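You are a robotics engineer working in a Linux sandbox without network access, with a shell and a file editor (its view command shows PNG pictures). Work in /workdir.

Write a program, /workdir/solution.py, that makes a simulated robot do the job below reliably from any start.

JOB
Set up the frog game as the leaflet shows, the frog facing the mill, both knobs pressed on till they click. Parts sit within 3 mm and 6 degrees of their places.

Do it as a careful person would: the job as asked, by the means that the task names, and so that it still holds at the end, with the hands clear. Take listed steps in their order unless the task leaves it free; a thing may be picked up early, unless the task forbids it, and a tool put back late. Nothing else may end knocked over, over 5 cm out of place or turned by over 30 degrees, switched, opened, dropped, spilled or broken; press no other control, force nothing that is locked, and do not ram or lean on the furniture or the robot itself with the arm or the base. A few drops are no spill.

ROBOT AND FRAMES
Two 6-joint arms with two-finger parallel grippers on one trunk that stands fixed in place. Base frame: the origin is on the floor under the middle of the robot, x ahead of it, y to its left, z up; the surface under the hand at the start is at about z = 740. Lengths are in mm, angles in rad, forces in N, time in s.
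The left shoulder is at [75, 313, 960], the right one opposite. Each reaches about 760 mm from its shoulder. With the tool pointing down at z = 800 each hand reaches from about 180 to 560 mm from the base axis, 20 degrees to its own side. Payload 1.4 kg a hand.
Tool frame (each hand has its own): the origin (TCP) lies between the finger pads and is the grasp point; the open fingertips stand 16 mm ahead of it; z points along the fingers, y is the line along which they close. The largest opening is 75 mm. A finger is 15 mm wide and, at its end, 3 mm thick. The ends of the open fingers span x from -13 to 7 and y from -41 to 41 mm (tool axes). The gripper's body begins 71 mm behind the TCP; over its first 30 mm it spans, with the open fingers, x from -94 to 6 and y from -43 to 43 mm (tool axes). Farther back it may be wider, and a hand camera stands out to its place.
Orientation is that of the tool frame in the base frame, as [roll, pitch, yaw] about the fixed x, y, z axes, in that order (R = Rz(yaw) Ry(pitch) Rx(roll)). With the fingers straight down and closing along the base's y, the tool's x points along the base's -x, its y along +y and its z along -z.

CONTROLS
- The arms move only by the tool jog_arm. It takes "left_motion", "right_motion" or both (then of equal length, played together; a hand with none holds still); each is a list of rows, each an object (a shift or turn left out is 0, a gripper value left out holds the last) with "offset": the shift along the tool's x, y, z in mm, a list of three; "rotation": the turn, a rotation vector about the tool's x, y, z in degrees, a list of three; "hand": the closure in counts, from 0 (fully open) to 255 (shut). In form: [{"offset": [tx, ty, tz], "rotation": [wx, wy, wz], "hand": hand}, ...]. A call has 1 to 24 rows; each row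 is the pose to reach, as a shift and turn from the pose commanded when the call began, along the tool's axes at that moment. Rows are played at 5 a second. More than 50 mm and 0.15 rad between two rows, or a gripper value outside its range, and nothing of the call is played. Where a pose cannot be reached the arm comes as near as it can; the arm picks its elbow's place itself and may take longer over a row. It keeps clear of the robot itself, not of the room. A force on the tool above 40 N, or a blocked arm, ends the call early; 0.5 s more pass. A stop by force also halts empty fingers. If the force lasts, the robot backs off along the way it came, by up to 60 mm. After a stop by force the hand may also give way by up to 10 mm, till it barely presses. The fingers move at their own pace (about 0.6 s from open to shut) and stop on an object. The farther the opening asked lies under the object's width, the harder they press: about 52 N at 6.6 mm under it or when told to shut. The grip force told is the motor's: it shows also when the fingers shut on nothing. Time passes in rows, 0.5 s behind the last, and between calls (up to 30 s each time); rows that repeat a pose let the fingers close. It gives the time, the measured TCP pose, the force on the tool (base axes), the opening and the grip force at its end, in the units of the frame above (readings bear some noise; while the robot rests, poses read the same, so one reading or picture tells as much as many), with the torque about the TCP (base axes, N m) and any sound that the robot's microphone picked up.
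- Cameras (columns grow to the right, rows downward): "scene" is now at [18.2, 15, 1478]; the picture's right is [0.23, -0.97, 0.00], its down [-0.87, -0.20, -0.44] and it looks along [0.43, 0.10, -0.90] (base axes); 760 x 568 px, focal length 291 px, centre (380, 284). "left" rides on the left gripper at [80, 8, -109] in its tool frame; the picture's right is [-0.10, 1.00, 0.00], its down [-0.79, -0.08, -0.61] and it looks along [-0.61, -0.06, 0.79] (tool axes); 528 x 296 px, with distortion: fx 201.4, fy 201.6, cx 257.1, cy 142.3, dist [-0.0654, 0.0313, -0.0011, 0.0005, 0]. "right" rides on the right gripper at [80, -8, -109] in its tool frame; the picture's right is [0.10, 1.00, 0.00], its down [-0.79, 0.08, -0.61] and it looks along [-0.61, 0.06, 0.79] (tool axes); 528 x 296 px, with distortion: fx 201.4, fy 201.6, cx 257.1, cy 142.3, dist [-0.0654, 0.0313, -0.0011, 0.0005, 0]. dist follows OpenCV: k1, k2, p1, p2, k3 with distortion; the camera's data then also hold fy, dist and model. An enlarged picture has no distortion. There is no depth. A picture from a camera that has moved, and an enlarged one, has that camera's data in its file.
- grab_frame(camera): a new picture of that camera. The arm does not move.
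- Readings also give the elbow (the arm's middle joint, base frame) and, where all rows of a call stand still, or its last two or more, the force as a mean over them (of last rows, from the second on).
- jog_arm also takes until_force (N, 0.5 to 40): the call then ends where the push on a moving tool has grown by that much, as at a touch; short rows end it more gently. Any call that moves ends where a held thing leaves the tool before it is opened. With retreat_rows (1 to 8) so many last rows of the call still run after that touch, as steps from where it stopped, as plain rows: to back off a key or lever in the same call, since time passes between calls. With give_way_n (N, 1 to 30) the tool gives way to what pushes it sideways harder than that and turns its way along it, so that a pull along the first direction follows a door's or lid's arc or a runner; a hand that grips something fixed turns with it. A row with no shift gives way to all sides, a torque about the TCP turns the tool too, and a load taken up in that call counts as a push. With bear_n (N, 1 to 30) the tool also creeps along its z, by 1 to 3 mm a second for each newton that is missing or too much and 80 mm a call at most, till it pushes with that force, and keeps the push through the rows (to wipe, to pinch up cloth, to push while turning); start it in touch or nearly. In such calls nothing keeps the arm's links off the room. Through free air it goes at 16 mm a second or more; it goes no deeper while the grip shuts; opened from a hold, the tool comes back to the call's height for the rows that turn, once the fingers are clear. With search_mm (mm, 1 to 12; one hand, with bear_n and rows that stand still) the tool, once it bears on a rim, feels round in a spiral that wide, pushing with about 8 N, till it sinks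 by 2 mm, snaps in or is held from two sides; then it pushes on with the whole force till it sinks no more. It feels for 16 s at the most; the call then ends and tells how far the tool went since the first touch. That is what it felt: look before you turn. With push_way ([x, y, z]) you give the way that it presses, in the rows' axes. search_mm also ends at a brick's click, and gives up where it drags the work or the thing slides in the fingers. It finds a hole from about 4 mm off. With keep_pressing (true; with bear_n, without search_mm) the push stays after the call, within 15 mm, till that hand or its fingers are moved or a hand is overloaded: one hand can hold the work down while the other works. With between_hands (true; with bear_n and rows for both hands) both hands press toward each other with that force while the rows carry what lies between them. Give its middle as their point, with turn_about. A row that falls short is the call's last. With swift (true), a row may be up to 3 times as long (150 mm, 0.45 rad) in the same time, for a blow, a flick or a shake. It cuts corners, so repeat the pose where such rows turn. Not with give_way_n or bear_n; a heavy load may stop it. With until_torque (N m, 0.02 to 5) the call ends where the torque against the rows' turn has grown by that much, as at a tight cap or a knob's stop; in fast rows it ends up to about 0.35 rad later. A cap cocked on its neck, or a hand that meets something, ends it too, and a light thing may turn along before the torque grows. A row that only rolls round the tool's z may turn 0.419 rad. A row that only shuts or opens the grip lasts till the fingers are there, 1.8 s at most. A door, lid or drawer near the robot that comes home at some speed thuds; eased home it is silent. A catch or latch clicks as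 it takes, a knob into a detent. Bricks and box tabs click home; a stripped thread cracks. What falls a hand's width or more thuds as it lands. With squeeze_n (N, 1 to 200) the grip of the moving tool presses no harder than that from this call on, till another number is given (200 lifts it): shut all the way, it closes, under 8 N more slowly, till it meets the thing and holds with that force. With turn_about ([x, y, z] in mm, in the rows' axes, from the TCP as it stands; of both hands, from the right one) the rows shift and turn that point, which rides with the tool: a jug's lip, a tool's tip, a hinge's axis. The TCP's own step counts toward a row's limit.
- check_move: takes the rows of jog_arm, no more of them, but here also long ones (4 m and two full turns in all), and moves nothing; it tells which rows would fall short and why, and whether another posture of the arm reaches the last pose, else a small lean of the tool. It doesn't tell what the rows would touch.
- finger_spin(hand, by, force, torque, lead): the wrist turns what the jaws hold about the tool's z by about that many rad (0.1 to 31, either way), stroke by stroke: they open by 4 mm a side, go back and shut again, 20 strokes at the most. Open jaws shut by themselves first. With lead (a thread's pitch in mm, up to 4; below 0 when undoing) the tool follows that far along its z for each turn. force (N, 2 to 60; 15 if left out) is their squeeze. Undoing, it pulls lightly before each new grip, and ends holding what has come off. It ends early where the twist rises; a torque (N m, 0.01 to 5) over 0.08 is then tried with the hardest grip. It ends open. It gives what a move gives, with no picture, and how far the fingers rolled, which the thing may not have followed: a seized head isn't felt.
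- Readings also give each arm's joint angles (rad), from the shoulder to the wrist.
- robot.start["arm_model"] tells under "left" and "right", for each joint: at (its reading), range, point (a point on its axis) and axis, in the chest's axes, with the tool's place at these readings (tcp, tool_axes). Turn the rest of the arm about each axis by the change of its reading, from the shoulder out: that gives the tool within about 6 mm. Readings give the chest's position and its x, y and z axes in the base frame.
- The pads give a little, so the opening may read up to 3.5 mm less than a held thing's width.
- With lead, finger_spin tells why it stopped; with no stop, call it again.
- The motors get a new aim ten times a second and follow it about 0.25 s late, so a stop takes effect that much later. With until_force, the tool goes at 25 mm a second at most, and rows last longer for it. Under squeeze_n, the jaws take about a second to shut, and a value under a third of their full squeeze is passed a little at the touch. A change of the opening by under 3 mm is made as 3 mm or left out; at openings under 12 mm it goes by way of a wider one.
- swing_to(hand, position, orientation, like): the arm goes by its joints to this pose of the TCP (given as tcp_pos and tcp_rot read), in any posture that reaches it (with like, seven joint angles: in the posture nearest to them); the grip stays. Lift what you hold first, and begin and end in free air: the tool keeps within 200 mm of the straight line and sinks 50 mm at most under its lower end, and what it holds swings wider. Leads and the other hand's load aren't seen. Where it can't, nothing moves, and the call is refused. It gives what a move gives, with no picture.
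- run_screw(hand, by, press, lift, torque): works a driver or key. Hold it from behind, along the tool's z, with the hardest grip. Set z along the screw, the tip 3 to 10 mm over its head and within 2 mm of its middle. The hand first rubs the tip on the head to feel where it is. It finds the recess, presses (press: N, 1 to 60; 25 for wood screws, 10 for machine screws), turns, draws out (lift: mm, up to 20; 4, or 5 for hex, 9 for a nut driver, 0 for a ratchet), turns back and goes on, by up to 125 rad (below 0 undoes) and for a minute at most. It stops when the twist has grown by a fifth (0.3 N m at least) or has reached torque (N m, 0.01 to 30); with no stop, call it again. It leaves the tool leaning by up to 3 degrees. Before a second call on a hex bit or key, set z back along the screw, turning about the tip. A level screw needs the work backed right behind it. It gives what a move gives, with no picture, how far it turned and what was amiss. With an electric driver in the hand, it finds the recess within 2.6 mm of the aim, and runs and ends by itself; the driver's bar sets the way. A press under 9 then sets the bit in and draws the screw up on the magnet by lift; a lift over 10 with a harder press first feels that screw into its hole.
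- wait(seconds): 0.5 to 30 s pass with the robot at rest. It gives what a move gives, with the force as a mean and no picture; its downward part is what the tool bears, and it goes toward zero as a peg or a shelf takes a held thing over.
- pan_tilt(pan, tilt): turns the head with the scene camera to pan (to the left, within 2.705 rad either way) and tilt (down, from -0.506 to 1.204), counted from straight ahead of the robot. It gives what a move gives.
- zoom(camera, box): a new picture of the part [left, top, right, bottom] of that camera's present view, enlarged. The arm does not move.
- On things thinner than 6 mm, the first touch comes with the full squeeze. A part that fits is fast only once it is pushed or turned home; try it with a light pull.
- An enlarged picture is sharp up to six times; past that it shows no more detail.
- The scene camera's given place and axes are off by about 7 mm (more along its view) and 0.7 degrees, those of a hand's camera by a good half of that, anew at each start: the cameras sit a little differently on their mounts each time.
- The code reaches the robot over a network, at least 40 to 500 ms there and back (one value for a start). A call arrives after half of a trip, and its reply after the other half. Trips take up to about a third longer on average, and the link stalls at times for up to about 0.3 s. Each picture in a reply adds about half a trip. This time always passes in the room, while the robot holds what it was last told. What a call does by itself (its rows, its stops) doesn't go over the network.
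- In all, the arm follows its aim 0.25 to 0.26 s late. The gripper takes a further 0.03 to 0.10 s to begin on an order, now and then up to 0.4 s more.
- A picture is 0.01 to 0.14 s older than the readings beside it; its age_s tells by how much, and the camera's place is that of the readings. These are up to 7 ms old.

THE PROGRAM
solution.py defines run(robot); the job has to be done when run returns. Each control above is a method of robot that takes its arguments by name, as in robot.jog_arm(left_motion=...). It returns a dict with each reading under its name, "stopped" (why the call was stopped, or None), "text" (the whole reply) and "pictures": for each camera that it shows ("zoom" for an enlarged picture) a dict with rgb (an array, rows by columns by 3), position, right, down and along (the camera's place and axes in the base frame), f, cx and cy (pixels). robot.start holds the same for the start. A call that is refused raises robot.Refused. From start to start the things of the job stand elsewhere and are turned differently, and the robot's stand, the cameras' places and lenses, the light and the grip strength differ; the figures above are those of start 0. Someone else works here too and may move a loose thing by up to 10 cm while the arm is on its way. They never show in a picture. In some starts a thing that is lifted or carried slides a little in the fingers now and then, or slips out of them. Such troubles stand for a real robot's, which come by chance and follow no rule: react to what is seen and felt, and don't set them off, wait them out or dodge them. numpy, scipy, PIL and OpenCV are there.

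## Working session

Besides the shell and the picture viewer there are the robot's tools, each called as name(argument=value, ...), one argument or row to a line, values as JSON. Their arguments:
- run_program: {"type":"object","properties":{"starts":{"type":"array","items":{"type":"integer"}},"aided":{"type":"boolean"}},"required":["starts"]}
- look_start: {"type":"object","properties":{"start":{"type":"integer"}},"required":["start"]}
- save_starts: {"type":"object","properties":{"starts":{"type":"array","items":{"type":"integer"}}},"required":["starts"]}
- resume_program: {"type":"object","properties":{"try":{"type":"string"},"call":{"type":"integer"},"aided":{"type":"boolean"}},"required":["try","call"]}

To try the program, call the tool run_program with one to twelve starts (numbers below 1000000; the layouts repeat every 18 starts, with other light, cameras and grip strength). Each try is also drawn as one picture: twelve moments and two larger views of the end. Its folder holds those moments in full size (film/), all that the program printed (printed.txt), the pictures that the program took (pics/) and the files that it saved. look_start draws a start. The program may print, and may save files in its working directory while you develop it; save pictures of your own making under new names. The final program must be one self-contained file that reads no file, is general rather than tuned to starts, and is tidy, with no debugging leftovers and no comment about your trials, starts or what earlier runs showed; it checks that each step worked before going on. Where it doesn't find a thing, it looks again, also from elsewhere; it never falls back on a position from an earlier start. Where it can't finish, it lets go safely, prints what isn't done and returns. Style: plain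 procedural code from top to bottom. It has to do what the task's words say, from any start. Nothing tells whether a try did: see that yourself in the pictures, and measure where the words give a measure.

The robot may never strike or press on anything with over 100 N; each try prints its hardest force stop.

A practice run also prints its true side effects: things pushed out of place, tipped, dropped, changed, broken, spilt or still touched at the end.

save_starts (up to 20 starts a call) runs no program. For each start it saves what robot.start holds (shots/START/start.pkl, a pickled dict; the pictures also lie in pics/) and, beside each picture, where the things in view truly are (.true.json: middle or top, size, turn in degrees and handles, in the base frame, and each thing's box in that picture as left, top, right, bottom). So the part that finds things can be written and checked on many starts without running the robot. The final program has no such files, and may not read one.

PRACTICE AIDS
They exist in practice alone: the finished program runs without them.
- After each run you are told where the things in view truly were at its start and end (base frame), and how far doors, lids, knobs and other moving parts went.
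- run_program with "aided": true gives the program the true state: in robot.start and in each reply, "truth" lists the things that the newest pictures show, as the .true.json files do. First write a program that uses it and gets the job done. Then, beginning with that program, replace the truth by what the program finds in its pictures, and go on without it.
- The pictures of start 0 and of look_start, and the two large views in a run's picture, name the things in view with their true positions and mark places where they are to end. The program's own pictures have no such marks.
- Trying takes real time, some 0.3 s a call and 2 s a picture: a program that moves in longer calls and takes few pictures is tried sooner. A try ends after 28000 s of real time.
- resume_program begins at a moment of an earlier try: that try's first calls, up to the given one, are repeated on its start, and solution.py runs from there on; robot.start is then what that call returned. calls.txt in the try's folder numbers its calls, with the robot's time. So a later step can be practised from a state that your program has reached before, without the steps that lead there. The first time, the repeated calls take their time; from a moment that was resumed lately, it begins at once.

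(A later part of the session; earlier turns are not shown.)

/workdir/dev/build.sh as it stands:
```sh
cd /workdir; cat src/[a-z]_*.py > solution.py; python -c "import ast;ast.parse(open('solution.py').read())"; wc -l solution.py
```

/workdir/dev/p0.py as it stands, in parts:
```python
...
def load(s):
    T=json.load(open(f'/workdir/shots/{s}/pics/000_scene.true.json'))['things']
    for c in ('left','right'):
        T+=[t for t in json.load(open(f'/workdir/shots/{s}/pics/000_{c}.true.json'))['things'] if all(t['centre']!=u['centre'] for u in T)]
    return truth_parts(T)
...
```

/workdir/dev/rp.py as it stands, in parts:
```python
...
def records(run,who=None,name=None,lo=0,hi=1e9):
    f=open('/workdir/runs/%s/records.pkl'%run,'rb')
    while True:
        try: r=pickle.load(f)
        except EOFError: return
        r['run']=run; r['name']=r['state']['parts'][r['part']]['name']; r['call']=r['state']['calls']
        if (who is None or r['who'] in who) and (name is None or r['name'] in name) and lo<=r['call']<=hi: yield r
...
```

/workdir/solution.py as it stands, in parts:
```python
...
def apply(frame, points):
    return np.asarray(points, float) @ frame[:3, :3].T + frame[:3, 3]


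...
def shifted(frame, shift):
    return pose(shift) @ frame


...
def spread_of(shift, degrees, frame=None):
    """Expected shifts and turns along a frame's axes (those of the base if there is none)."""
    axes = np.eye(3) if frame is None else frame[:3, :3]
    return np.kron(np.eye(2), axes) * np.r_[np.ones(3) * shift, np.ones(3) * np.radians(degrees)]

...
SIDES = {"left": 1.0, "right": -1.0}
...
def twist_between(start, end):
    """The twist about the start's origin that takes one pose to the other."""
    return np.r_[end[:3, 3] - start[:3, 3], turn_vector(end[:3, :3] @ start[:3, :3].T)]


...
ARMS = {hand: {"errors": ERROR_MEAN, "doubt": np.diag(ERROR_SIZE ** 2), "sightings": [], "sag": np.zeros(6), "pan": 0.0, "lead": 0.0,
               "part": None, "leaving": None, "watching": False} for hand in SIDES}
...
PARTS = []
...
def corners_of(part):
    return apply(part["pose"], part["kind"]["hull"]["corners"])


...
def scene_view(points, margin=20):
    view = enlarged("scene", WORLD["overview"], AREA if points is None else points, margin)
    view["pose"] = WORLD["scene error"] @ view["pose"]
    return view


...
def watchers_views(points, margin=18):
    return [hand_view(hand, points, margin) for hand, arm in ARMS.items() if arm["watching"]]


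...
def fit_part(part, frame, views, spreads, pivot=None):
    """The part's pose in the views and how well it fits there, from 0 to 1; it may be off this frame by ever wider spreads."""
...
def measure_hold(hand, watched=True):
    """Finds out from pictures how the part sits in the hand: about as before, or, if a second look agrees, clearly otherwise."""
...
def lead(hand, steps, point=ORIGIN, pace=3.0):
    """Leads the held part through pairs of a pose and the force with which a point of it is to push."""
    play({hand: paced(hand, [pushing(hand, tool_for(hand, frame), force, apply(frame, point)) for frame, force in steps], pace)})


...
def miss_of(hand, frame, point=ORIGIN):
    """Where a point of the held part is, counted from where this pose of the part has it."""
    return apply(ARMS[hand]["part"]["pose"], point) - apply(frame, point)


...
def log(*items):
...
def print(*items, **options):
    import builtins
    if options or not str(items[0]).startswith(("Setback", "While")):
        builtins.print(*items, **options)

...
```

```bash
cd /workdir; cat src/g_plan.py
```

```text
# ---------------------------------------------------------------- planning

DICE = np.random.default_rng(0)
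UNSEEN = (solid([box((200, 900), (-600, 600), (TABLE, TABLE + 115))], 60), np.eye(4))
# How far a way rises after its start and before its goal, and how far it is drawn in there.
DETOURS = [(0, 0, 0), (50, 0, 0), (0, 50, 0), (50, 50, 0), (110, 0, 0), (0, 110, 0), (110, 110, 0), (60, 60, 90), (180, 180, 0),
           (130, 130, 160), (260, 260, 60)]


def obstacles(but=None):
    bodies = [(part["kind"]["hull"], part["pose"]) for part in known_parts(but)] + furniture() + [ROBOT_PLATE]
    if "board" in WORLD:
        unseen = {part["name"] for part in missing_parts()} - {but and but["name"]}
        bodies += [(KINDS[name]["hull"], WORLD["board"] @ place) for name, place in open_places() if name in unseen]
    if "leaflet" in WORLD:
        bodies.append((WORLD["leaflet"], np.eye(4)))
    return bodies if "board" in WORLD else bodies + [UNSEEN]


def clearance(points, bodies, enough=25.0, floor=TABLE):
    """About how far the points stay from the bodies and the table; more than enough is not told."""
    low, high = points.min(axis=0), points.max(axis=0)
    least = min(enough, low[2] - floor)
    for shape, frame in bodies:
        middle, half = apply(frame, shape["middle"]), np.abs(frame[:3, :3]) @ shape["half"] + max(least, 0)
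        if (middle - half < high).all() and (middle + half > low).all():
            near = points[(np.abs(points - middle) < half).all(axis=1)]
            if len(near):
                least = min(least, -depth_in(shape, apply(inverse(frame), near)).max())
    return least


def raised(hand, joints, rise, inward):
    """The joint readings with the tool this much higher and, if it is far out, drawn in."""
    tool = arm_chain(hand, joints)[1]
    out = (tool[:3, 3] - shoulder(hand)) * (1, 1, 0)
    joints = joints_for(hand, shifted(tool, rise * Z - np.clip(np.linalg.norm(out) - 400, 0, inward) * unit(out)))[0]
    return np.clip(joints, JOINT_LOW + [0.05, 0.05, 0.55, 0.05, 0.05, 0.05], JOINT_HIGH - 0.05)


def route(hand, goal, opening):
    """Joint readings along a free way to the goal, for the arm and what it holds; None if there is no such way."""
    arm, other = ARMS[hand], ARMS[OTHER[hand]]
    points = hand_points(hand, opening)
    if arm["part"]:
        points = np.vstack([points, apply(arm["hold"], arm["part"]["kind"]["points"])])
    bodies = obstacles(arm["part"]) + arm_bodies(OTHER[hand], other["joints"], other["opening"])
    beside = spine(OTHER[hand], other["joints"])

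    def room_at(joints):
        tool = tool_at(hand, joints)
        return tool[:3, 3], min(clearance(apply(tool, points), bodies), elbow_room(spine(hand, joints), beside))

    start, best = arm["joints"], (-0.7, None)
    ends = [room_at(start), room_at(goal)]
    for up, down, inward in DETOURS if ends[1][1] > -1 else []:
        way = [raised(hand, start, up, inward)] * (up > 0) + [raised(hand, goal, down, inward)] * (down > 0) + [goal]
        worst = 0.0
        for a, b in zip([start] + way, way):
            for joints in np.linspace(a, b, 2 + int(np.abs(b - a) @ [30, 25, 20, 12, 10, 7]))[1:]:
                if worst > best[0]:
                    position, room = room_at(joints)
                    wanted = min(25, *(there + 0.15 * np.linalg.norm(position - end) - 2 for end, there in ends))
                    worst = min(worst, (room - wanted) / max(wanted, 1.5))
        best = max(best, (worst, way), key=lambda option: option[0])
        if worst == 0:
            break
    return best[1]


def travel(hand, tool, opening=None):
    arm = ARMS[hand]
    if opening is not None and abs(opening - arm["opening"]) > 3:
        set_fingers(hand, opening)
    way = route(hand, joints_at(hand, tool), arm["opening"])
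    if not way and ARMS[OTHER[hand]]["watching"] and not arm["watching"]:
        park(OTHER[hand])
        way = route(hand, joints_at(hand, tool), arm["opening"])
    if not way:
        raise Setback("the %s arm has no free way" % hand)
    arm.update(sag=np.zeros(6), watching=False)
    play({hand: paced(hand, way, 30 if arm["part"] else 40) + way[-1:] * 2})
    miss = np.linalg.norm(tool_at(hand)[:3, 3] - tool[:3, 3])
    if miss > 9: log("travel miss", hand, tool_at(hand)[:3, 3] - tool[:3, 3], tool[:3, 3])
    if miss > 25:
        hold_still(hand)
        raise Setback("the %s arm fell short" % hand)


def park(hand):
    tool = upright_tool((250, 520 * SIDES[hand], 985), 0.3 * SIDES[hand], 0.1)
    if np.linalg.norm(tool_at(hand)[:3, 3] - tool[:3, 3]) > 40:
        travel(hand, tool)


def insight(view, part, frame, others):
    """How closely a camera would fix the part's pose: the inverse of its twist's covariance."""
    others = [body for body in others if body[0] is not HAND_CAMERAS.get(view["camera"])]
    points, normals, _ = seen_edges(view, bodies_of(part, frame), 0, others, 120)
    rates = np.einsum("pk,pkj->pj", normals, pixel_rates(view, points, frame[:3, 3]))
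    return rates.T @ rates / 4


def view_from(hand, tool):
    return dict(ARMS[hand]["mount"], pose=tool @ ARMS[hand]["mount"]["pose"], camera=hand)


def lookouts(hand, spot):
    """The tool poses within the arm's reach from which its camera looks at a spot past the fingers."""
    tools = []
    for bearing, slope, aside in box(*map(np.radians, (np.arange(0, 360, 20), (15, 28, 42), (-25, 0, 25)))):
        tool = upright_tool(spot, bearing + aside, 1.19 - slope)
        sight = rot_z(bearing) @ rot_y(slope) @ X
        tools += [shifted(tool, -distance * sight - tool[:3, :3] @ LENS) for distance in (240, 320, 420)]
    tools = np.array(tools)
    return tools[(reach(hand, tools)[1] > 15) & (tools[:, 0, 3] > 190)]


def watch(hand, part, scenes, postures=()):
    """Sends the hand to where its camera adds most to what is seen of the part.

    Each scene is a pose of the part, the view that there already is of it, and the other arm's joint readings then.
    The hand keeps clear of the other arm as it is now, in these scenes, and in the further postures.
    """
    other, things, hull = OTHER[hand], obstacles(part), part["kind"]["hull"]
    postures = [ARMS[other]["joints"], *postures, *(joints for _, _, joints in scenes)]
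    beside = np.vstack([spine(other, joints) for joints in postures])
    keep_off = [body for joints in postures for body in arm_bodies(other, joints, WIDEST)]
    keep_off += [(hull, part["pose"])] + [(hull, frame) for frame, _, _ in scenes]
    hiding = [things + arm_bodies(other, joints, ARMS[other]["opening"]) for _, _, joints in scenes]
    known = [np.linalg.inv(spread_of(3, 3) ** 2) + insight(view, part, frame, bodies) for (frame, view, _), bodies in zip(scenes, hiding)]
    scale = np.r_[np.ones(3), 0.5 * hull["radius"] ** 2 * np.array([1, 1, len(part["kind"]["twins"]) < 24])]
    options = []
    for tool in lookouts(hand, apply(scenes[0][0], hull["middle"])):
        joints = reach(hand, tool)[0]
        points, own = apply(tool, hand_points(hand, WIDEST)), arm_bodies(hand, joints, WIDEST)
        links = np.vstack([apply(frame, outer_points(shape)) for shape, frame in own[-2:]])
        room = min(clearance(points, things, 30) + 20, clearance(points, keep_off, 70), clearance(links, keep_off, 40) + 30,
                   elbow_room(spine(hand, joints), beside) + 5)
        if room > 42:
            doubts = [np.linalg.inv(before + insight(view_from(hand, tool), part, frame, bodies + own))
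                      for before, (frame, _, _), bodies in zip(known, scenes, hiding)]
            options.append((np.mean([np.sqrt(np.diag(doubt) @ scale) for doubt in doubts]) - room / 200, tool))
    for cost, tool in sorted(options, key=lambda option: option[0])[:4]:
        if route(hand, joints_at(hand, tool), WIDEST):
            log("watch", hand, len(options), cost, tool[:3, 3] - scenes[0][0][:3, 3], tool[:3, 2] * 10)
            travel(hand, tool, WIDEST)
            ARMS[hand]["watching"] = sight_board(hand) or not ARMS[other]["part"]
            if ARMS[hand]["watching"]:
                return


def inspect(part):
    """Makes out how a part lies with a hand's camera as well as the scene camera."""
    hand = "left" if part["pose"][1, 3] > 0 else "right"
    watch(hand, part, [(part["pose"], WORLD["overview"], ARMS[OTHER[hand]]["joints"])])
    views = watchers_views(corners_of(part), 30) + [scene_view(corners_of(part), 30)]
    frame, share = fit_part(part, part["pose"], views, [spread_of(2, 1.5), spread_of(6, 6)])
    part["pose"] = None
    if not (note_best(recognise(views, [part], [(share + 0.06, share, frame, part)]), views) and look_closer(part)):
        part.update(pose=None, place=None)
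    park(hand)


def search():
    """Looks for missing parts from elsewhere: with the hands' cameras, above all where the scene camera cannot see."""
    things = obstacles()
    spots = np.array([spot + (level_under(spot) + 12) * Z for spot in box(np.arange(170, 800, 25), np.arange(-640, 641, 25), [0])])
    worth = np.where(hidden(spots, WORLD["overview"]["pose"][:3, 3], things), 1.0, 0.04)

    def in_sight(hand, tool):
        view = view_from(hand, tool)
        seen = in_picture(view, spots, 25) & (np.linalg.norm(spots - view["pose"][:3, 3], axis=1) < 480)
        seen[seen] = ~hidden(spots[seen], view["pose"][:3, 3], things + fingers_at(tool, WIDEST) + [(HAND_BODY, tool)])
        return seen

    for hand, side in 2 * list(SIDES.items()):
        for _ in range(2):
            if missing_parts():
                tools = [upright_tool((x, side * y, z), yaw, lean) for x, y, z, yaw, lean
                         in DICE.uniform((240, 0, 900, -2.5, -0.4), (700, 560, 990, 2.5, 0.8), (400, 5))]
                tools = [tool for tool in tools if reach(hand, tool)[1] > 20 and clearance(apply(tool, hand_points(hand, WIDEST)), things, 30) > 29]
                tool = max(tools, key=lambda tool: worth @ in_sight(hand, tool))
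                worth[in_sight(hand, tool)] *= 0.1
                travel(hand, tool, WIDEST)
                sight_board(hand)
                find_parts(hand_view(hand))
        park(hand)


@functools.cache
def holds_of(name):
    """All ways to hold a part of this name: the tool's poses in its frame, the widths, and how much each is disliked."""
    kind = KINDS[name]
    holds = [(pose(point, rotation_onto(Y, line)) @ upright_tool(ORIGIN, flip, lean) @ pose(-PAD - shallow * Z), width, dislike + shallow / 6)
             for point, line, width, dislike in kind["grips"] for flip in (0, np.pi) for shallow in (0, 7)
             for lean in np.radians(np.arange(-178, 180, 6))]
    holds = [hold for hold in holds if any(clearance(apply(hold[0], hand_points("left", min(WIDEST, hold[1] + margin))),
                                                     [(kind["hull"], np.eye(4))], 4, -999) >= 1 for margin in (22, 12))]
    tools, widths, dislikes = map(np.array, zip(*holds))
    return {"tools": tools, "widths": widths, "dislikes": dislikes}


def station(part, holds, poses, rise, slack_needed, skews=(0,), room=2.5):
    """A choice of poses at which the part may be taken or left, with a cost for each hand, hold and pose from reach alone.

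    With skews (degrees) the fingers may also come askew and turn the part as they shut.
    """
    options = [(motion((0, 0, 0, 0, 0, np.radians(skew)), apply(frame, part["kind"]["hull"]["middle"])) @ frame @ twin, frame, abs(skew))
               for frame in poses for skew in skews for twin in part["kind"]["twins"]]
    frames, poses, askew = map(np.array, zip(*options))
    tools = frames[None] @ holds["tools"][:, None]
    lowest = np.array([[7, 0, 16, 1], [-3.5, 0, 16, 1], [105, 0, -119, 1], [90, 0, -104, 1], [-96, 0, -68, 1]])
    able = (tools[..., 2, 2] < -0.1) & (np.abs(tools[..., 2, 1]) < (0.95 if "panel" in part["name"] else 0.6))
    able &= (tools[..., 2, :] @ lowest.T).min(axis=-1) > TABLE + room - 2
    lean = np.arcsin(np.clip(-tools[able][:, 2, 0], -1, 1))
    askew = askew[np.nonzero(able)[1]]
    costs = np.full((2,) + able.shape, np.inf)
    for side, hand in enumerate(SIDES):
        joints, slack = reach(hand, tools[able])
        slack = np.minimum(slack, reach(hand, pose(rise * Z) @ tools[able])[1])
        cost = (np.maximum(45 - slack, 0) / 24) ** 2 + ((lean - 0.2) / 0.6) ** 2 + (joints[:, 4] / 1.2) ** 2 + (joints[:, 5] / 2.5) ** 2
        costs[side][able] = np.where(slack > slack_needed, cost + askew / 6 + (askew / 14) ** 2, np.inf)
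    return {"part": part, "holds": holds, "poses": poses, "frames": frames, "costs": costs, "least": costs.min(axis=2),
            "bodies": obstacles(part), "exits": {}, "room": room}


def way_out(hand, tool, width, own, bodies, needed):
    """The best way for the open hand to and from a hold on one body, with the needed room to the others: (cost, opening, that way's shift)."""
    best = (np.inf, None, None)
    for margin, dislike in ((22, 0.0), (12, 0.8)):
        opening = min(WIDEST, width + margin)
        points = apply(tool, hand_points(hand, opening))
        at_hold = clearance(points, bodies, 12, TABLE - 1.5)
        if at_hold < needed or clearance(points, [own], 4, 0) < 1:
            continue
        for upward, length in ((0.4, 75), (0.0, 75), (1.0, 60), (0.2, 40)):
            way, room = length * unit(upward * Z - (1 - upward) * tool[:3, 2]), at_hold
            if dislike + 15 / length + ((12 - room) / 4) ** 2 >= best[0] or reach(hand, shifted(tool, way))[1] < 4:
                continue
            for share in (0.15, 0.35, 0.6, 1):
                if room >= needed:
                    room = min(room, clearance(points + share * way, bodies, 12))
                    room *= clearance(points + share * way, [own], 4, 0) >= 1
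            if room >= needed:
                best = min(best, (dislike + 15 / length + ((12 - room) / 4) ** 2, opening, way), key=lambda option: option[0])
    return best


def checked(place, side, hold):
    """Whether the cost of the cheapest pose for this hand and hold already counts the room; if not, it does from now on."""
    option = place["costs"][side, hold].argmin()
    if (side, hold, option) in place["exits"]:
        return True
    tool, own = place["frames"][option] @ place["holds"]["tools"][hold], (place["part"]["kind"]["hull"], place["poses"][option])
    found = place["exits"][side, hold, option] = way_out(list(SIDES)[side], tool, place["holds"]["widths"][hold], own, place["bodies"], place["room"])
    place["costs"][side, hold, option] += found[0]
    place["least"][side, hold] = place["costs"][side, hold].min()
    return False


def cheapest(places):
    """The cost, hand and hold that serve all these stations best, as far as is known."""
    totals = sum(place["least"] for place in places) + places[0]["holds"]["dislikes"]
    side, hold = np.unravel_index(totals.argmin(), totals.shape)
    return totals[side, hold], side, hold


def best_move(places, limit=np.inf):
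    """The cheapest hand and hold with room at all these stations, or None if that would cost more than the limit."""
    while True:
        cost, side, hold = cheapest(places)
        if not cost < limit:
            return None
        if all(checked(place, side, hold) for place in places):
            break
    holds, ends = places[0]["holds"], []
    for place in places:
        option = place["costs"][side, hold].argmin()
        _, opening, way = place["exits"][side, hold, option]
        ends.append({"frame": place["frames"][option], "opening": opening, "exit": way})
    return {"cost": cost, "hand": list(SIDES)[side], "hold": holds["tools"][hold], "width": holds["widths"][hold], "ends": ends}


def free_spots(part, avoid=()):
    """A few spots on the table, apart from each other, with the most room for the part and a hand."""
    bodies = obstacles(part) + list(avoid)
    ring = lathe([(part["kind"]["hull"]["half"][:2].max(), z) for z in (5, 25)] + [(1, 15)], sides=10)
    options = []
    for spot in box(np.arange(260, 621, 30), np.arange(-510, 511, 30), [TABLE]):
        distance = min(np.linalg.norm((spot - shoulder(hand))[:2]) for hand in SIDES)
        room = clearance(ring + spot, bodies, 70, 0)
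        if room > 18:
            options.append((room - abs(distance - 380) / 4 - np.linalg.norm(spot - part["pose"][:3, 3]) / 12, spot))
    spots = []
    for _, spot in sorted(options, key=lambda option: -option[0]):
        if len(spots) < 5 and all(np.linalg.norm(spot - other) > 100 for other in spots):
            spots.append(spot)
    return spots


def table_poses(kind, spots, rests):
    return [shifted(stance, spot) for spot in spots for stance in stances_of(kind, rests)]


def rack_poses(part):
    """A panel's poses in the rack's free slots."""
    slots = [WORLD["rack"] @ pose((0, y, SLOT_FLOOR)) for y in SLOTS if "rack" in WORLD]
    return [slot @ pose(rotation=rot_z(angle + (part["name"] == "back panel") * np.pi / 2)) for slot in slots for angle in (0, np.pi)
            if all(np.linalg.norm((other["pose"] - slot)[:3, 3]) > 30 for other in known_parts(part))]


def tipped_rests(kind):
    """The part upright, and tipped only so far that it falls back upright when let go."""
    sizes = np.ptp(kind["hull"]["corners"], axis=0)
    tips = [turn(way * axis * min(0.5, 0.4 * np.arctan(width / sizes[2]))) for axis, width in ((X, sizes[1]), (Y, sizes[0])) for way in (1, -1)]
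    return kind["rests"][:1] + [grounded(kind, pose(rotation=tip)) for tip in tips]


def pick_station(part, holds):
    """The station at which a part is taken; holds like those that have let it down before cost more."""
    round_or_flat = part["name"] == "knob" or "panel" in part["name"]
    poses = [part["pose"]] + [part["pose"] @ HALF_TURN] * bool(part["name"] == "back panel" and part["pose"][2, 2] < 0.98)
    place = station(part, holds, poses, 30, 5, (0,) if round_or_flat else np.arange(-25, 26, 5))
    for hand, hold in part["tried"]:
        alike = np.einsum("hij,tij->ht", holds["tools"][:, :3, :3], (part["kind"]["twins"] @ hold)[:, :3, :3]).max(axis=1) > 2.85
        for key in ("costs", "least"):
            place[key][list(SIDES).index(hand), alike] += 1.5
    return place


def by_way_of(start, poses, end, limit=np.inf):
    """The first of the cheapest two moves from one station to another with a stop at one of these poses; None if none is under the limit."""
    stops, best = [station(start["part"], start["holds"], [frame], 30, 15) for frame in poses], None
    for stop in sorted(stops, key=lambda stop: cheapest([start, stop])[0] + cheapest([stop, end])[0]):
        onward = cheapest([stop, end])[0]
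        first = onward < limit and best_move([start, stop], limit - onward)
        second = first and best_move([stop, end], limit - first["cost"])
        if second:
            best, limit = first, first["cost"] + second["cost"]
    return best


def unlike_moves(place, hand, most=14):
    """The cheapest few moves of one hand that have room at a station and are unlike each other."""
    place = dict(place, costs=place["costs"].copy(), least=place["least"].copy(), exits=dict(place["exits"]))
    place["least"][list(SIDES).index(OTHER[hand])] = np.inf
    moves = []
    while len(moves) < most and (move := best_move([place])):
        apart = place["holds"]["tools"][:, None] - place["part"]["kind"]["twins"] @ move["hold"]
        place["least"][:, np.linalg.norm(apart[..., :3, :] / (1, 1, 1, 18), axis=(2, 3)).min(axis=1) < 0.5] = np.inf
        moves.append(move)
    return moves


@functools.cache
def tools_in_air(hand):
    """Tool poses of all turns, well within the hand's reach, in the free air between both arms."""
    tools = np.tile(np.eye(4), (20000, 1, 1))
    tools[:, :3, :3], tools[:, :3, 3] = Rotation.random(len(tools), 1).as_matrix(), DICE.uniform((330, -100, 960), (520, 100, 1090), (len(tools), 3))
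    return tools[joints_for(hand, tools)[1] > 35]


def plan_meeting(part, giving, takings):
    """How the other hand can take the part out of one hold in mid-air, by one of these moves; None if it cannot."""
    giver, taker, twins = giving["hand"], OTHER[giving["hand"]], part["kind"]["twins"]
    frames, fingers = tools_in_air(giver) @ inverse(giving["hold"]), fingers_at(giving["hold"], giving["width"])
    takings = [dict(taking, hold=twin @ taking["hold"]) for taking in takings if taking["hand"] == taker for twin in twins[::1 + len(twins) // 9]]
    for taking in sorted(takings, key=lambda taking: taking["cost"] + 4 * taking["hold"][:3, 2] @ giving["hold"][:3, 2]):
        if clearance(apply(taking["hold"], hand_points(taker, taking["width"])), fingers, 5, -999) < 4:
            continue
        joints, slacks = zip(*(reach(move["hand"], frames @ move["hold"]) for move in (giving, taking)))
        costs = np.where(np.min(slacks, axis=0) > 30, np.sum(np.square(joints)[..., 3:] / (2, 1, 5), axis=(0, 2)), np.inf)
        for k in [k for k in np.argsort(costs)[:8] if costs[k] < np.inf]:
            if elbow_room(spine(giver, joints[0][k]), spine(taker, joints[1][k])) < 8:
                continue
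            ways = [way_out(move["hand"], frames[k] @ move["hold"], move["width"], (part["kind"]["hull"], frames[k]),
                            obstacles(part) + arm_bodies(other["hand"], joints_at(other["hand"], frames[k] @ other["hold"]), other["width"]), 3)
                    for move, other in ((giving, taking), (taking, giving))]
            ends = [{"frame": frames[k], "opening": opening, "exit": way} for _, opening, way in ways]
            if ways[0][0] + ways[1][0] < np.inf:
                return dict(taking, cost=taking["cost"] + costs[k] + ways[0][0] + ways[1][0], ends=ends[1:] + taking["ends"], release=ends[0])
    return None


def by_both_hands(start, end):
    """The cheapest pick at one station from which the other hand can take over the part for another station; None if there is none."""
    takings, best = [move for hand in SIDES for move in unlike_moves(end, hand)], (np.inf, None)
    for giving in sorted((move for hand in SIDES for move in unlike_moves(start, hand)), key=lambda move: move["cost"]):
        taking = giving["cost"] + 3 < best[0] and plan_meeting(start["part"], giving, takings)
        if taking and giving["cost"] + taking["cost"] < best[0]:
            best = (giving["cost"] + taking["cost"], dict(giving, takings=takings))
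    return best[1]


def plan_move(part, target, rise):
    """The part's next move: to its target, or, where no good hold serves both ends, to a free spot, or from hand to hand."""
    kind, holds = part["kind"], holds_of(part["name"])
    start, end = pick_station(part, holds), station(part, holds, [target], rise, 14)
    direct, step = best_move([start, end]), None
    limit = direct["cost"] - 4 if direct else np.inf
    if "panel" in part["name"]:
        poses = rack_poses(part) if part["pose"][2, 2] < 0.98 else []
    else:
        poses = table_poses(kind, free_spots(part), kind["rests"][:1]) if limit > 2 else []
    step = by_way_of(start, poses, end, limit)
    if not step and not direct and "panel" not in part["name"]:
        step = best_move([start, station(part, holds, table_poses(kind, free_spots(part)[:2], tipped_rests(kind)), 30, 15)])
    if not step and not direct:
        direct = by_both_hands(start, end)
        step = not direct and poses and by_both_hands(start, station(part, holds, poses, 30, 15))
    if not step and not direct and part["put off"]:
        step = plan_aside(part)
    return dict(step, final=False) if step else direct and dict(direct, final=True)


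def plan_aside(part, avoid=()):
    """A move of the part, lying as it does, to a free spot on the table, clear of the bodies to avoid."""
    holds, poses = holds_of(part["name"]), table_poses(part["kind"], free_spots(part, avoid), [grounded(part["kind"], part["pose"])])
    plan = poses and best_move([pick_station(part, holds), station(part, holds, poses, 30, 15)])
    return plan and dict(plan, final=False)


def touches_on(part, hand, bodies):
    """Tool poses, the most upright first, in which the shut fingers' tips rest on the part's top with room for the hand."""
    skin = part["kind"]["shapes"][0]["skin"]
    tops = apply(part["pose"], skin[:, :3])[skin[:, 3:] @ part["pose"][2, :3] > 0.7]
    tops = tops[tops[:, 2] > tops[:, 2].max() - 4]
    bearing = np.arctan2(*(tops[0] - shoulder(hand))[1::-1])
    # A finger that slips off the far side still hooks the part, so the touch lies toward that side.
    tops = [tops[np.linalg.norm(tops - top, axis=1) < 14].mean(axis=0) + rot_z(bearing) @ (6 * X) for top in tops[::1 + len(tops) // 12]]
    middle, fingers, options = np.mean(tops, axis=0), hand_points(hand, 0), []
    for aside, lean, roll in box(np.linspace(-1, 1, 9), np.linspace(0.2, 1.3, 12), np.linspace(-1.6, 1.6, 5)):
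        tool = upright_tool(ORIGIN, bearing + aside, lean) @ pose(rotation=rot_z(roll))
        tips = apply(tool, box((-3.5, 7), (-2.6, 2.6), [16]))
        tools = np.array([shifted(tool, top - tips[tips[:, 2] < tips[:, 2].min() + 0.5].mean(axis=0)) for top in tops])
        able = np.minimum(reach(hand, tools)[1], reach(hand, pose(40 * Z) @ tools)[1]) > 4
        options += [(4 * lean + abs(roll) + 2 * abs(aside) + np.linalg.norm(tool[:3, 3] - middle) / 15, tool) for tool in tools[able]]
    tools = (tool for _, tool in sorted(options, key=lambda option: option[0]))
    return list(itertools.islice((tool for tool in tools if clearance(apply(tool, fingers), bodies, 6) > 4), 60))


def plan_draw(part):
    """How the shut fingers can press on a part and draw it to where it can be taken, or at least nearer; None if they cannot."""
    points, middle = apply(part["pose"], part["kind"]["points"]), apply(part["pose"], part["kind"]["hull"]["middle"])
    hand, bodies, ways, plans = "left" if middle[1] > 0 else "right", obstacles(part), [], []
    out, fingers, touches = (middle - shoulder(hand)) * (1, 1, 0), hand_points(hand, 0), touches_on(part, hand, bodies)
    for angle, length, _ in box(np.radians(np.arange(0, 360, 15)), (40, 70, 110, 150), [0]):
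        way = length * rot_z(angle) @ unit(out)
        rooms = [clearance(points + share * way, bodies, 50, 0) for share in np.linspace(0, 1, 2 + int(length / 10))]
        if min(rooms[1:]) > min(8, max(rooms[0], -1.5)) - 1 and 230 < (middle + way)[0] and abs((middle + way)[1]) < 580:
            ways.append((abs(np.linalg.norm(out + way) - 380) / 3 - rooms[-1] + length / 12 + DICE.uniform(0, 8), way))
    for _, way in sorted(ways, key=lambda option: option[0]):
        for touch in touches:
            shifts = [way + 40 * Z, 40 * Z, *np.linspace(way, ORIGIN, 1 + int(np.linalg.norm(way) / 12), endpoint=False)]
            tools = np.array([shifted(touch, shift) for shift in shifts])
            if reach(hand, tools)[1].min() > 4 and all(clearance(apply(tool, fingers), bodies, 6) > 3 for tool in tools):
                plans.append({"hand": hand, "hold": inverse(part["pose"]) @ shifted(touch, 4 * Z), "way": way,
                              "ends": [{"frame": part["pose"], "opening": 0, "exit": 36 * Z}]})
                if best_move([station(part, holds_of(part["name"]), [shifted(part["pose"], way)], 30, 20)]):
                    return plans[-1]
                break
    return plans[0] if plans else None


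def landing(hand, poses, rise, twins=True):
    """The best way to leave the held part at one of these poses, as it now sits in the hand; None if there is none."""
    arm = ARMS[hand]
    holds = {"tools": inverse(arm["hold"])[None], "widths": [arm["width"]], "dislikes": np.zeros(1)}
    place = station(arm["part"], holds, poses, rise, 4, room=0.2)
    place["costs"][list(SIDES).index(OTHER[hand])] = np.inf
    if not twins:
        place["costs"][..., 1:] = np.inf
    place["least"] = place["costs"].min(axis=2)
    best = best_move([place])
    return best and best["ends"][0]
```

```bash
cd /workdir; sed -n '80,137p' src/y_dev.py; cat dev/buildc.sh; sed -n '566,572p' runs/030_start65/calls.txt; head -3 runs/030_start65/calls.txt; sed -n '700,705p' runs/030_start67/calls.txt; ls runs/030_start65/state* runs/030_start67/state* | tr '\n' ' ' | sed 's/runs.030_//g'
```

```text
def enlarged(*arguments):
    return dict(plain_enlarged(*arguments), call=DEV["calls"])


class Counted:
    def __init__(self, robot):
        self.robot, self.Refused, self.start = robot, robot.Refused, robot.start

    def __getattr__(self, name):
        def call(**arguments):
            DEV["calls"] += 1
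            reply = getattr(self.robot, name)(**arguments)
            DEV["truth"] = reply.get("truth") or DEV["truth"]
            DEV["time"] = reply.get("time", DEV["time"])
            if name != "zoom":
                odd = [line for line in reply["text"].split("\n") if line.strip() and not re.match(r"(time|left_|right_|chest|head|truth|heard|taken|\w+ joints allow)", line)]
                key = re.sub(r"[-\d.]+", "", " ".join(odd))
                DEV[key] = DEV.get(key, 0) + 1
                if odd and DEV[key] < 12:
                    log("TEXT", " | ".join(odd)[:300])
            return reply
        return call


def checkpoint():
    pickle.dump(snapshot(True), open("state_%d.pkl" % DEV["calls"], "wb"))
    log("CHECKPOINT", DEV["time"], time.time() - DEV["t0"], time.process_time())


def restore(robot):
    if robot.start.get("time", 0) < 1 and "left_tcp_pos" in robot.start:
        return False
    lines = [line.split() for line in open("/workdir/dev/resume.txt") if line.strip()]
    DEV["resumed"] = min(lines, key=lambda line: abs(float(line[0]) - robot.start["time"]))
    load_state(pickle.load(open(DEV["resumed"][1], "rb")))
    WORLD["robot"] = robot
    return True


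def run(robot):
    DEV["file"], DEV["records"] = open("log.txt", "w"), open("records.pkl", "wb")
    robot = Counted(robot)
    try:
        if restore(robot):
            set_up_game()
        else:
            main(robot)
        log("END", [name for name, _ in open_places()], DEV["time"])
    except Exception:
        log(traceback.format_exc()[-700:])
        print("CRASH")


def print(*items, **options):
    import builtins
    if options or not str(items[0]).startswith(("Setback", "While")):
        builtins.print(*items, **options)
#!/bin/sh
# buildc.sh SETS SEED MOST
cd /workdir; sh dev/build.sh; sed "s/__SETS__/$1/; s/__SEED__/$2/; s/__MOST__/$3/" dev/chaos.py >> solution.py; python -c "import ast;ast.parse(open('/workdir/solution.py').read())"
566 929.8 s jog_arm
567 930.2 s zoom
568 930.7 s zoom
569 933.0 s jog_arm
570 934.7 s jog_arm
571 936.4 s jog_arm
572 937.9 s jog_arm
1 1.0 s swing_to
2 2.1 s swing_to
3 5.1 s jog_arm
700 885.3 s jog_arm
701 885.4 s zoom
702 885.6 s zoom
703 887.0 s jog_arm
704 888.2 s jog_arm
705 889.4 s jog_arm
start65/state_109.pkl start65/state_152.pkl start65/state_211.pkl start65/state_23.pkl start65/state_268.pkl start65/state_318.pkl start65/state_357.pkl start65/state_38.pkl start65/state_402.pkl start65/state_441.pkl start65/state_484.pkl start65/state_524.pkl start65/state_53.pkl start65/state_610.pkl start65/state_727.pkl start65/state_787.pkl start65/state_842.pkl start65/state_886.pkl start65/state_932.pkl start65/state_964.pkl start67/state_112.pkl start67/state_154.pkl start67/state_195.pkl start67/state_23.pkl start67/state_254.pkl start67/state_301.pkl start67/state_327.pkl start67/state_370.pkl start67/state_38.pkl start67/state_412.pkl start67/state_453.pkl start67/state_497.pkl start67/state_53.pkl start67/state_540.pkl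 start67/state_600.pkl start67/state_657.pkl start67/state_730.pkl start67/state_791.pkl start67/state_835.pkl start67/state_876.pkl start67/state_907.pkl 
```

```bash
cd /workdir; cat > dev/mkstate.py <<'E'
"""mkstate.py RUN_startS call : a full state at a record's call (written to dev/states/)"""
import sys,glob,pickle,os
run,call=sys.argv[1],int(sys.argv[2])
cps=sorted(int(p.split('_')[-1][:-4]) for p in glob.glob('/workdir/runs/%s/state_*.pkl'%run))
full=pickle.load(open('/workdir/runs/%s/state_%d.pkl'%(run,max(c for c in cps if c<=call)),'rb'))
f=open('/workdir/runs/%s/records.pkl'%run,'rb')
while True:
    r=pickle.load(f)
    if r['state']['calls']>=call: break
s=r['state']; assert s['calls']==call,s['calls']
s['world']=dict(full['world'],**s['world'])
for h in s['arms']: s['arms'][h].update(sightings=full['arms'][h]['sightings'],doubt=full['arms'][h]['doubt'])
os.makedirs('/workdir/dev/states',exist_ok=True)
p='/workdir/dev/states/%s_%d.pkl'%(run,call); pickle.dump(s,open(p,'wb'))
t=[l.split()[1] for l in open('/workdir/runs/%s/calls.txt'%run) if l.split()[0]==str(call)][0]
open('/workdir/dev/resume.txt','a').write('%s %s 0\n'%(t,p)); print(t,p)
E
: > dev/resume.txt; python dev/mkstate.py 030_start65 568; python dev/mkstate.py 030_start67 702; python dev/mkstate.py 030_start66 559
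cat > dev/exp1.py <<'E'

def set_up_game():
    hand = next(h for h in SIDES if ARMS[h]["part"])
    arm = ARMS[hand]; target = arm["end"]["frame"]
    along = target[:3, :3] @ (Y if arm["part"]["name"] == "back panel" else X)
    across = np.cross(Z, along)
    def show(what):
        log(what, miss_of(hand, target), np.degrees(twist_between(target, arm["part"]["pose"])[3:]), arm["force"])
    def posts():
        for post in PARTS:
            if "post" in post["name"] and abs((post["pose"] - target)[:3, 3] @ across) < 10:
                views = watchers_views(corners_of(post)) + [scene_view(corners_of(post))]
                fit_part(post, post["pose"], views, [spread_of(1, 2.5)], apply(post["pose"], 8 * Z))
    measure_hold(hand)
    height = miss_of(hand, target)[2]
    for _ in range(16):
        step = 10 if height > 30 else 4
        lead(hand, [(shifted(target, max(0, height - step) * Z), -1.5 * Z)], pace=4)
        before, height = height, miss_of(hand, target)[2]
        show("sink")
        if height < 0.8: break
        if before - height < 0.4 * step:
            measure_hold(hand); show("stuck"); posts()
            height = miss_of(hand, target)[2]
            for push in (3 * along, -3 * along, 2 * across, -2 * across):
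                lead(hand, [(shifted(target, max(0, height - 3) * Z), push - 1.5 * Z)], pace=4)
                show("shake %s" % push.round())
            height = miss_of(hand, target)[2]
    measure_hold(hand); show("rests"); posts()
E
sh dev/build.sh; cat dev/exp1.py >> solution.py
```

```text
930.7 /workdir/dev/states/030_start65_568.pkl
885.6 /workdir/dev/states/030_start67_702.pkl
976.3 /workdir/dev/states/030_start66_559.pkl
2699 solution.py
```

resume_program(
  try="030_start65",
  call=568,
)

```text
start 65: the program ran to its end; ended at 1065 s after 104 calls; force stops 0; side effects: frog back is still touched; picture: runs/031_start65/film.png
truly, at the start (base frame, mm): tall post middle [700.0, 276.0, 794.0], turned -66.0 degrees; short post middle [432.0, 348.0, 769.0], turned -73.0 degrees; tall post middle [643.0, 344.0, 794.0], turned -89.0 degrees; short post middle [443.0, 452.0, 769.0], turned -107.0 degrees; back panel middle [540.0, 310.0, 792.0], turned 0.0 degrees; side panel middle [540.0, 260.0, 784.0], turned 0.0 degrees; side panel middle [540.0, 210.0, 784.0], turned 0.0 degrees; cast frog middle [633.0, -252.0, 773.0], turned -64.0 degrees; mill frame middle [509.0, -269.0, 763.0], turned -126.0 degrees; paddle wheel middle [390.0, -158.0, 753.0], turned -76.0 degrees; bridge middle [750.0, -291.0, 767.0], turned -128.0 degrees; bridge middle [575.0, -422.0, 767.0], turned -102.0 degrees; post knob middle [314.0, -262.0, 754.0], turned -96.0 degrees; post knob middle [516.0, -405.0, 754.0], turned -77.0 degrees; game board middle [550.0, -15.0, 757.0], turned -90.0 degrees
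truly, at the end (base frame, mm): tall post middle [475.0, -159.0, 813.0], turned 180.0 degrees; short post middle [272.0, -158.0, 787.0], turned -90.0 degrees; tall post middle [476.0, 126.0, 813.0], turned -90.0 degrees; short post middle [272.0, 126.0, 787.0], turned -180.0 degrees; back panel middle [475.0, -16.0, 821.0], turned -90.0 degrees; side panel middle [540.0, 260.0, 784.0], turned 0.0 degrees; side panel middle [540.0, 210.0, 784.0], turned 0.0 degrees; cast frog middle [413.0, -17.0, 798.0], turned -90.0 degrees; mill frame middle [315.0, -17.0, 788.0], turned -90.0 degrees; paddle wheel middle [315.0, -16.0, 799.0], turned -90.0 degrees; bridge middle [334.0, -102.0, 792.0], turned -90.0 degrees; bridge middle [334.0, 70.0, 792.0], turned -90.0 degrees; post knob middle [314.0, -262.0, 754.0], turned -96.0 degrees; post knob middle [516.0, -405.0, 754.0], turned -77.0 degrees; game board middle [374.0, -16.0, 757.0], turned -90.0 degrees; leaflet middle [857.0, 96.0, 873.0], turned -86.0 degrees
```

```bash
cd /workdir; grep -v "fit measure\| hold \[" runs/031_start65/log.txt | cut -c1-150 | head -60
```

```text
571 sink [-1.6  3.8 52.8] [1.2 0.3 0.5] [ 3.1 -1.7 -0.6]
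572 sink [-1.1  3.  39.1] [0.9 0.  0.4] [ 1.8 -2.2  0.8]
573 sink [-0.6  2.3 27.1] [ 0.7 -0.1  0.3] [ 2.1 -2.3 -0.6]
574 sink [-0.8  2.4 22.1] [ 0.7 -0.1  0.2] [ 0.4 -1.6  0.5]
575 sink [-0.5  2.6 18.2] [ 0.7 -0.2  0.3] [0.1 0.4 1.8]
576 sink [-1.3  1.5 15.2] [ 0.4 -0.2  0.1] [2.1 1.  5. ]
577 sink [-1.6  1.  13.4] [ 0.2 -0.2  0.2] [1.2 2.3 6.7]
578 sink [-1.6  1.  12.3] [ 0.2 -0.2  0.2] [1.4 2.1 8.4]
580 stuck [-4.6  0.6 13.2] [0.3 1.6 0.2] [1.4 2.1 8.4]
582 fit posts tall post 0.90 0 ((r 0.85 150) (s 0.96 150)) [ 0.3 -0.5 -0.4 -4.8  0.2 -0. ] 
584 fit posts tall post 0.00 0 ((r 0.00 0) (s 0.00 0)) [0. 0. 0. 0. 0. 0.] 
585 shake [0. 3. 0.] [-2.2  3.4 11.1] [0.3 0.7 0.4] [ 0.6 -1.1  6.8]
586 shake [-0. -3. -0.] [-3.  -1.2 12.5] [-0.5  0.6  0.2] [-0.1  5.1  5.2]
587 shake [-2.  0.  0.] [-5.7 -1.1 11.3] [-0.4  1.2 -0.1] [ 0.7 -0.1  4.4]
588 shake [ 2. -0. -0.] [-1.7  0.6 11.2] [-0.2  0.4  0.1] [-2.2  2.3  3.5]
589 sink [-2.9  0.3 10.7] [-0.3  0.6  0.1] [2.5 1.7 8.3]
591 stuck [-4.6 -1.  11.8] [-0.9  1.5 -0.1] [2.5 1.7 8.3]
593 fit posts tall post 0.89 0 ((r 0.85 150) (s 0.93 150)) [ 0.3 -0.7  0.  -5.3  0.2 -0. ] 
595 fit posts tall post 0.00 0 ((r 0.00 0) (s 0.00 0)) [0. 0. 0. 0. 0. 0.] 
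596 shake [0. 3. 0.] [-2.5  1.8 10.7] [-0.4  0.6  0.3] [ 0.8 -0.4  8.2]
597 shake [-0. -3. -0.] [-4.1 -2.4 11.4] [-0.9  0.9 -0. ] [-3.2  7.4  4.1]
598 shake [-2.  0.  0.] [-5.7 -1.4 11. ] [-0.7  1.1 -0. ] [3.4 0.  6.1]
599 shake [ 2. -0. -0.] [-2.3 -0.1 10.9] [-0.5  0.5  0.1] [-0.3  0.4  5.3]
600 sink [-3.1 -0.5 10.4] [-0.6  0.5  0.1] [2.6 1.7 9.3]
602 stuck [-4.6 -0.8 10.8] [-0.8  0.8 -0.1] [2.6 1.7 9.3]
604 fit posts tall post 0.89 0 ((r 0.86 150) (s 0.93 150)) [ 0.7 -0.7  0.2 -5.5 -0.8 -0. ] 
606 fit posts tall post 0.00 0 ((r 0.00 0) (s 0.00 0)) [0. 0. 0. 0. 0. 0.] 
607 shake [0. 3. 0.] [-3.2  1.8  9.3] [-0.1  0.7  0.2] [-2.2 -0.1  5.9]
608 shake [-0. -3. -0.] [-4.1 -2.6 10.9] [-0.8  0.7 -0.1] [-3.9  8.7  4.7]
609 shake [-2.  0.  0.] [-5.8 -2.  10.1] [-0.8  0.9 -0.1] [3.6 0.1 7.2]
610 shake [ 2. -0. -0.] [-2.5 -0.6 10.1] [-0.5  0.5 -0.1] [-3.   2.2  4.8]
611 sink [-3.7 -0.8  9.8] [-0.6  0.7 -0. ] [-0.2  3.4  7.3]
613 stuck [-4.3 -0.5 10. ] [-0.6  0.8 -0.1] [-0.2  3.4  7.3]
615 fit posts tall post 0.88 0 ((r 0.83 150) (s 0.93 150)) [ 0.7 -0.8  0.3 -5.8 -0.7 -0.1] 
617 fit posts tall post 0.00 0 ((r 0.00 0) (s 0.00 0)) [0. 0. 0. 0. 0. 0.] 
618 shake [0. 3. 0.] [-3.4  1.7  8.6] [-0.   0.7  0. ] [-1.9  0.4  6. ]
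619 shake [-0. -3. -0.] [-4.1 -2.9 10.4] [-0.8  0.7 -0.3] [-2.5  6.1  4.6]
620 shake [-2.  0.  0.] [-6.1 -2.2  9.5] [-0.8  0.9 -0.2] [ 2.7 -0.9  6.7]
621 shake [ 2. -0. -0.] [-1.8 -0.4  9.3] [-0.6  0.4 -0. ] [-1.1  1.   7.1]
622 sink [-3.5 -1.   9.3] [-0.7  0.5 -0. ] [2.  2.8 6.8]
624 stuck [-4.  -0.9  9.5] [-0.6  0.5 -0.1] [2.  2.8 6.8]
626 fit posts tall post 0.89 0 ((r 0.83 150) (s 0.96 150)) [ 1.  -0.6  0.4 -4.3 -1.7 -0.3] 
628 fit posts tall post 0.00 0 ((r 0.00 0) (s 0.00 0)) [0. 0. 0. 0. 0. 0.] 
629 shake [0. 3. 0.] [-2.7  1.7  3.7] [0.1 0.6 0.1] [ 1.7 -4.9 -0.2]
630 shake [-0. -3. -0.] [-3.5 -6.7  7.1] [-1.2  0.6 -0.4] [-3.   2.7 -1.1]
631 shake [-2.  0.  0.] [-6.6 -4.4  5.3] [-1.   1.  -0.5] [ 4.5 -3.5  3.1]
632 shake [ 2. -0. -0.] [-0.9 -0.8  4.6] [ 0.1  0.3 -0.1] [-4.1  0.9 -2.9]
633 sink [-2.  -1.3  2.2] [-0.2  0.2 -0. ] [-2.6  1.1  2. ]
634 sink [-2.2 -1.4  2.2] [-0.2  0.3 -0.1] [0.1 0.4 6.1]
636 stuck [-2.6 -0.5  1. ] [ 0.5  0.1 -0.2] [0.1 0.4 6.1]
638 fit posts tall post 0.87 0 ((r 0.80 150) (s 0.94 150)) [ 0.7 -0.7 -0.6 -3.5 -1.  -0.1] 
640 fit posts tall post 0.65 0 ((r 0.00 0) (s 0.65 20)) [ 0.2 -0.3  0.1 -0.1 -1.3  1.2] 
641 shake [0. 3. 0.] [-1.6  1.4  0.7] [ 0.4 -0.1  0. ] [ 1.3 -6.4  7.6]
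642 shake [-0. -3. -0.] [-3.1 -5.5  2.2] [-0.9  0.2 -0.4] [-4.1  2.   1.5]
643 shake [-2.  0.  0.] [-6.3 -4.8  1.9] [-1.1  0.8 -0.5] [ 4.  -3.4  6.1]
644 shake [ 2. -0. -0.] [-0.9 -3.   2.1] [-0.6  0.2 -0.1] [-1.6 -0.4  2.6]
645 sink [-2.8 -3.6  1.7] [-0.7  0.5 -0.2] [-3.6  2.6  2.6]
647 stuck [-2.9 -2.   0.7] [ 0.4  0.3 -0.2] [-3.6  2.6  2.6]
649 fit posts tall post 0.90 0 ((r 0.85 150) (s 0.96 150)) [ 1.   0.  -0.1  0.1 -1.1  0.1] 
651 fit posts tall post 0.69 0 ((r 0.00 0) (s 0.69 19)) [ 0.  -0.  -0.   0.1 -0.5  0.3] 
```

```bash
cd /workdir; cat > dev/s2.py <<'E'
import sys,glob,re,numpy as np,collections
res=collections.defaultdict(list)
for f in sorted(sum((glob.glob('/workdir/runs/%s_*/log.txt'%r) for r in sys.argv[1:]),[])):
    name=None
    for l in open(f):
        w=l.split()
        if len(w)<2: continue
        if w[1]=='STEP':
            m=re.match(r'\d+ STEP (.*) at \[(.*)\]',l); name=m and (m.group(1)+' '+m.group(2).split()[-1]); seq=[]
        if name and 'panel' in name:
            v=[float(x) for x in re.findall(r'-?\d+\.\d*',l)]
            if w[1]=='PLAN': hand=w[4]
            if w[1]=='above': seq.append([v[-3:]])
            if w[1]=='below': seq[-1].append(v)
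            if w[1]=='rests' and len(seq)==2:
                res[name+' '+hand].append((f.split('/')[-2][1:3]+'_'+f.split('/')[-2][9:],np.array(seq),v[2]))
for k,rs in res.items():
    a=np.array([r[1] for r in rs])
    print(k,len(rs))
    for e in (0,1):
        d=a[:,e,1]-a[:,e,0]
        print('  end',e,'above sd',a[:,e,0].std(0).round(1),'drift',d.mean(0).round(1),d.std(0).round(1),'below',a[:,e,2].mean(0).round(1),a[:,e,2].std(0).round(1))
    print('  first ends:',' '.join('%s%s'%(r[1][0,2,:2].round(1),'JAM' if r[2]>3 else '') for r in rs))
E
python dev/s2.py 028 030 | cut -c1-420
```

```text
back panel 0. left 24
  end 0 above sd [0.7 0.6 1.1] drift [-1.2  1.8 -2. ] [0.8 0.8 1.9] below [-1.2  1.8 -1.9] [1.1 1.  1.8]
  end 1 above sd [0.8 0.6 1.1] drift [-0.8  0.4 -0.8] [0.8 1.  1.4] below [-1.3  0.7 -1.4] [0.9 0.9 1.2]
  first ends: [-0.3  4. ] [-0.1  3.6] [-1.8  2.7] [-2.5  1.9] [-1.4  3.3] [-1.3  1. ] [-2.   1.5] [-1.1  0.1] [-1.4  1.3] [-2.4  3.2]JAM [-1.9  1.3] [-1.9  0.7] [-0.5  2. ] [0.3 0.7] [-2.4  1.8] [0.4 2.9] [-1.8  2. ] [-2.7  2.3]JAM [0.4 1. ]JAM [0.9 0.7] [-2.   2.4] [-1.2  0.6] [0.6 1.9] [-2.6  1.1]
side panel -142. left 22
  end 0 above sd [0.6 0.9 1.1] drift [-1.1  1.  -0.9] [0.7 1.  1.7] below [-0.8  1.1 -0.1] [0.7 0.7 1.4]
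  end 1 above sd [0.6 0.5 0.8] drift [-0.8  0.4 -0.4] [1.5 0.8 1.5] below [-0.8  0.5 -0.6] [1.2 0.7 1.5]
  first ends: [-2.   1.4] [-0.7  0.3] [0.1 0.6] [-0.6  1.9] [-1.1  1.7] [-0.5  0.6] [-1.1  2.9] [-0.6  0.6] [-1.5  1.6] [0.1 0.3] [-1.4  1.6] [-0.1  0.7] [0.  1.3] [-1.  1.] [-1.6  0. ] [-0.3  1. ] [-0.8  0.4] [-1.2  1. ] [0.7 1.7] [-1.5  1.3] [-0.   1.3] [-2.2  0.8]
side panel 142. left 24
  end 0 above sd [0.9 0.6 0.7] drift [-1.8  0.8  0.1] [1.1 0.9 0.8] below [-1.5  0.5  0.4] [0.8 1.  1. ]
  end 1 above sd [0.8 0.6 0.7] drift [-0.   0.3 -0. ] [0.9 0.5 0.9] below [ 0.1  0.  -0.4] [1.  0.7 0.7]
  first ends: [-2.2 -0.1] [-1.7  1.6] [-2.2  0.1] [ 0.2 -0.5] [-1.6  0.4] [-0.4  1.3] [-0.4  0.4] [-1.4  1. ] [-1.7 -1.4] [-2.3  1.7] [-2.2  0.9] [-1.7  2.7] [-1.2  0.9] [-1.9 -0.3] [-1.2  0.3] [-0.5 -0.3] [-1.   0.3] [-0.8  1. ] [-2.2  2.8]JAM [-2.   0.9] [-2.4 -0.2] [-2.2  1.3] [-1.2 -0.7] [-3.  -1.1]
```

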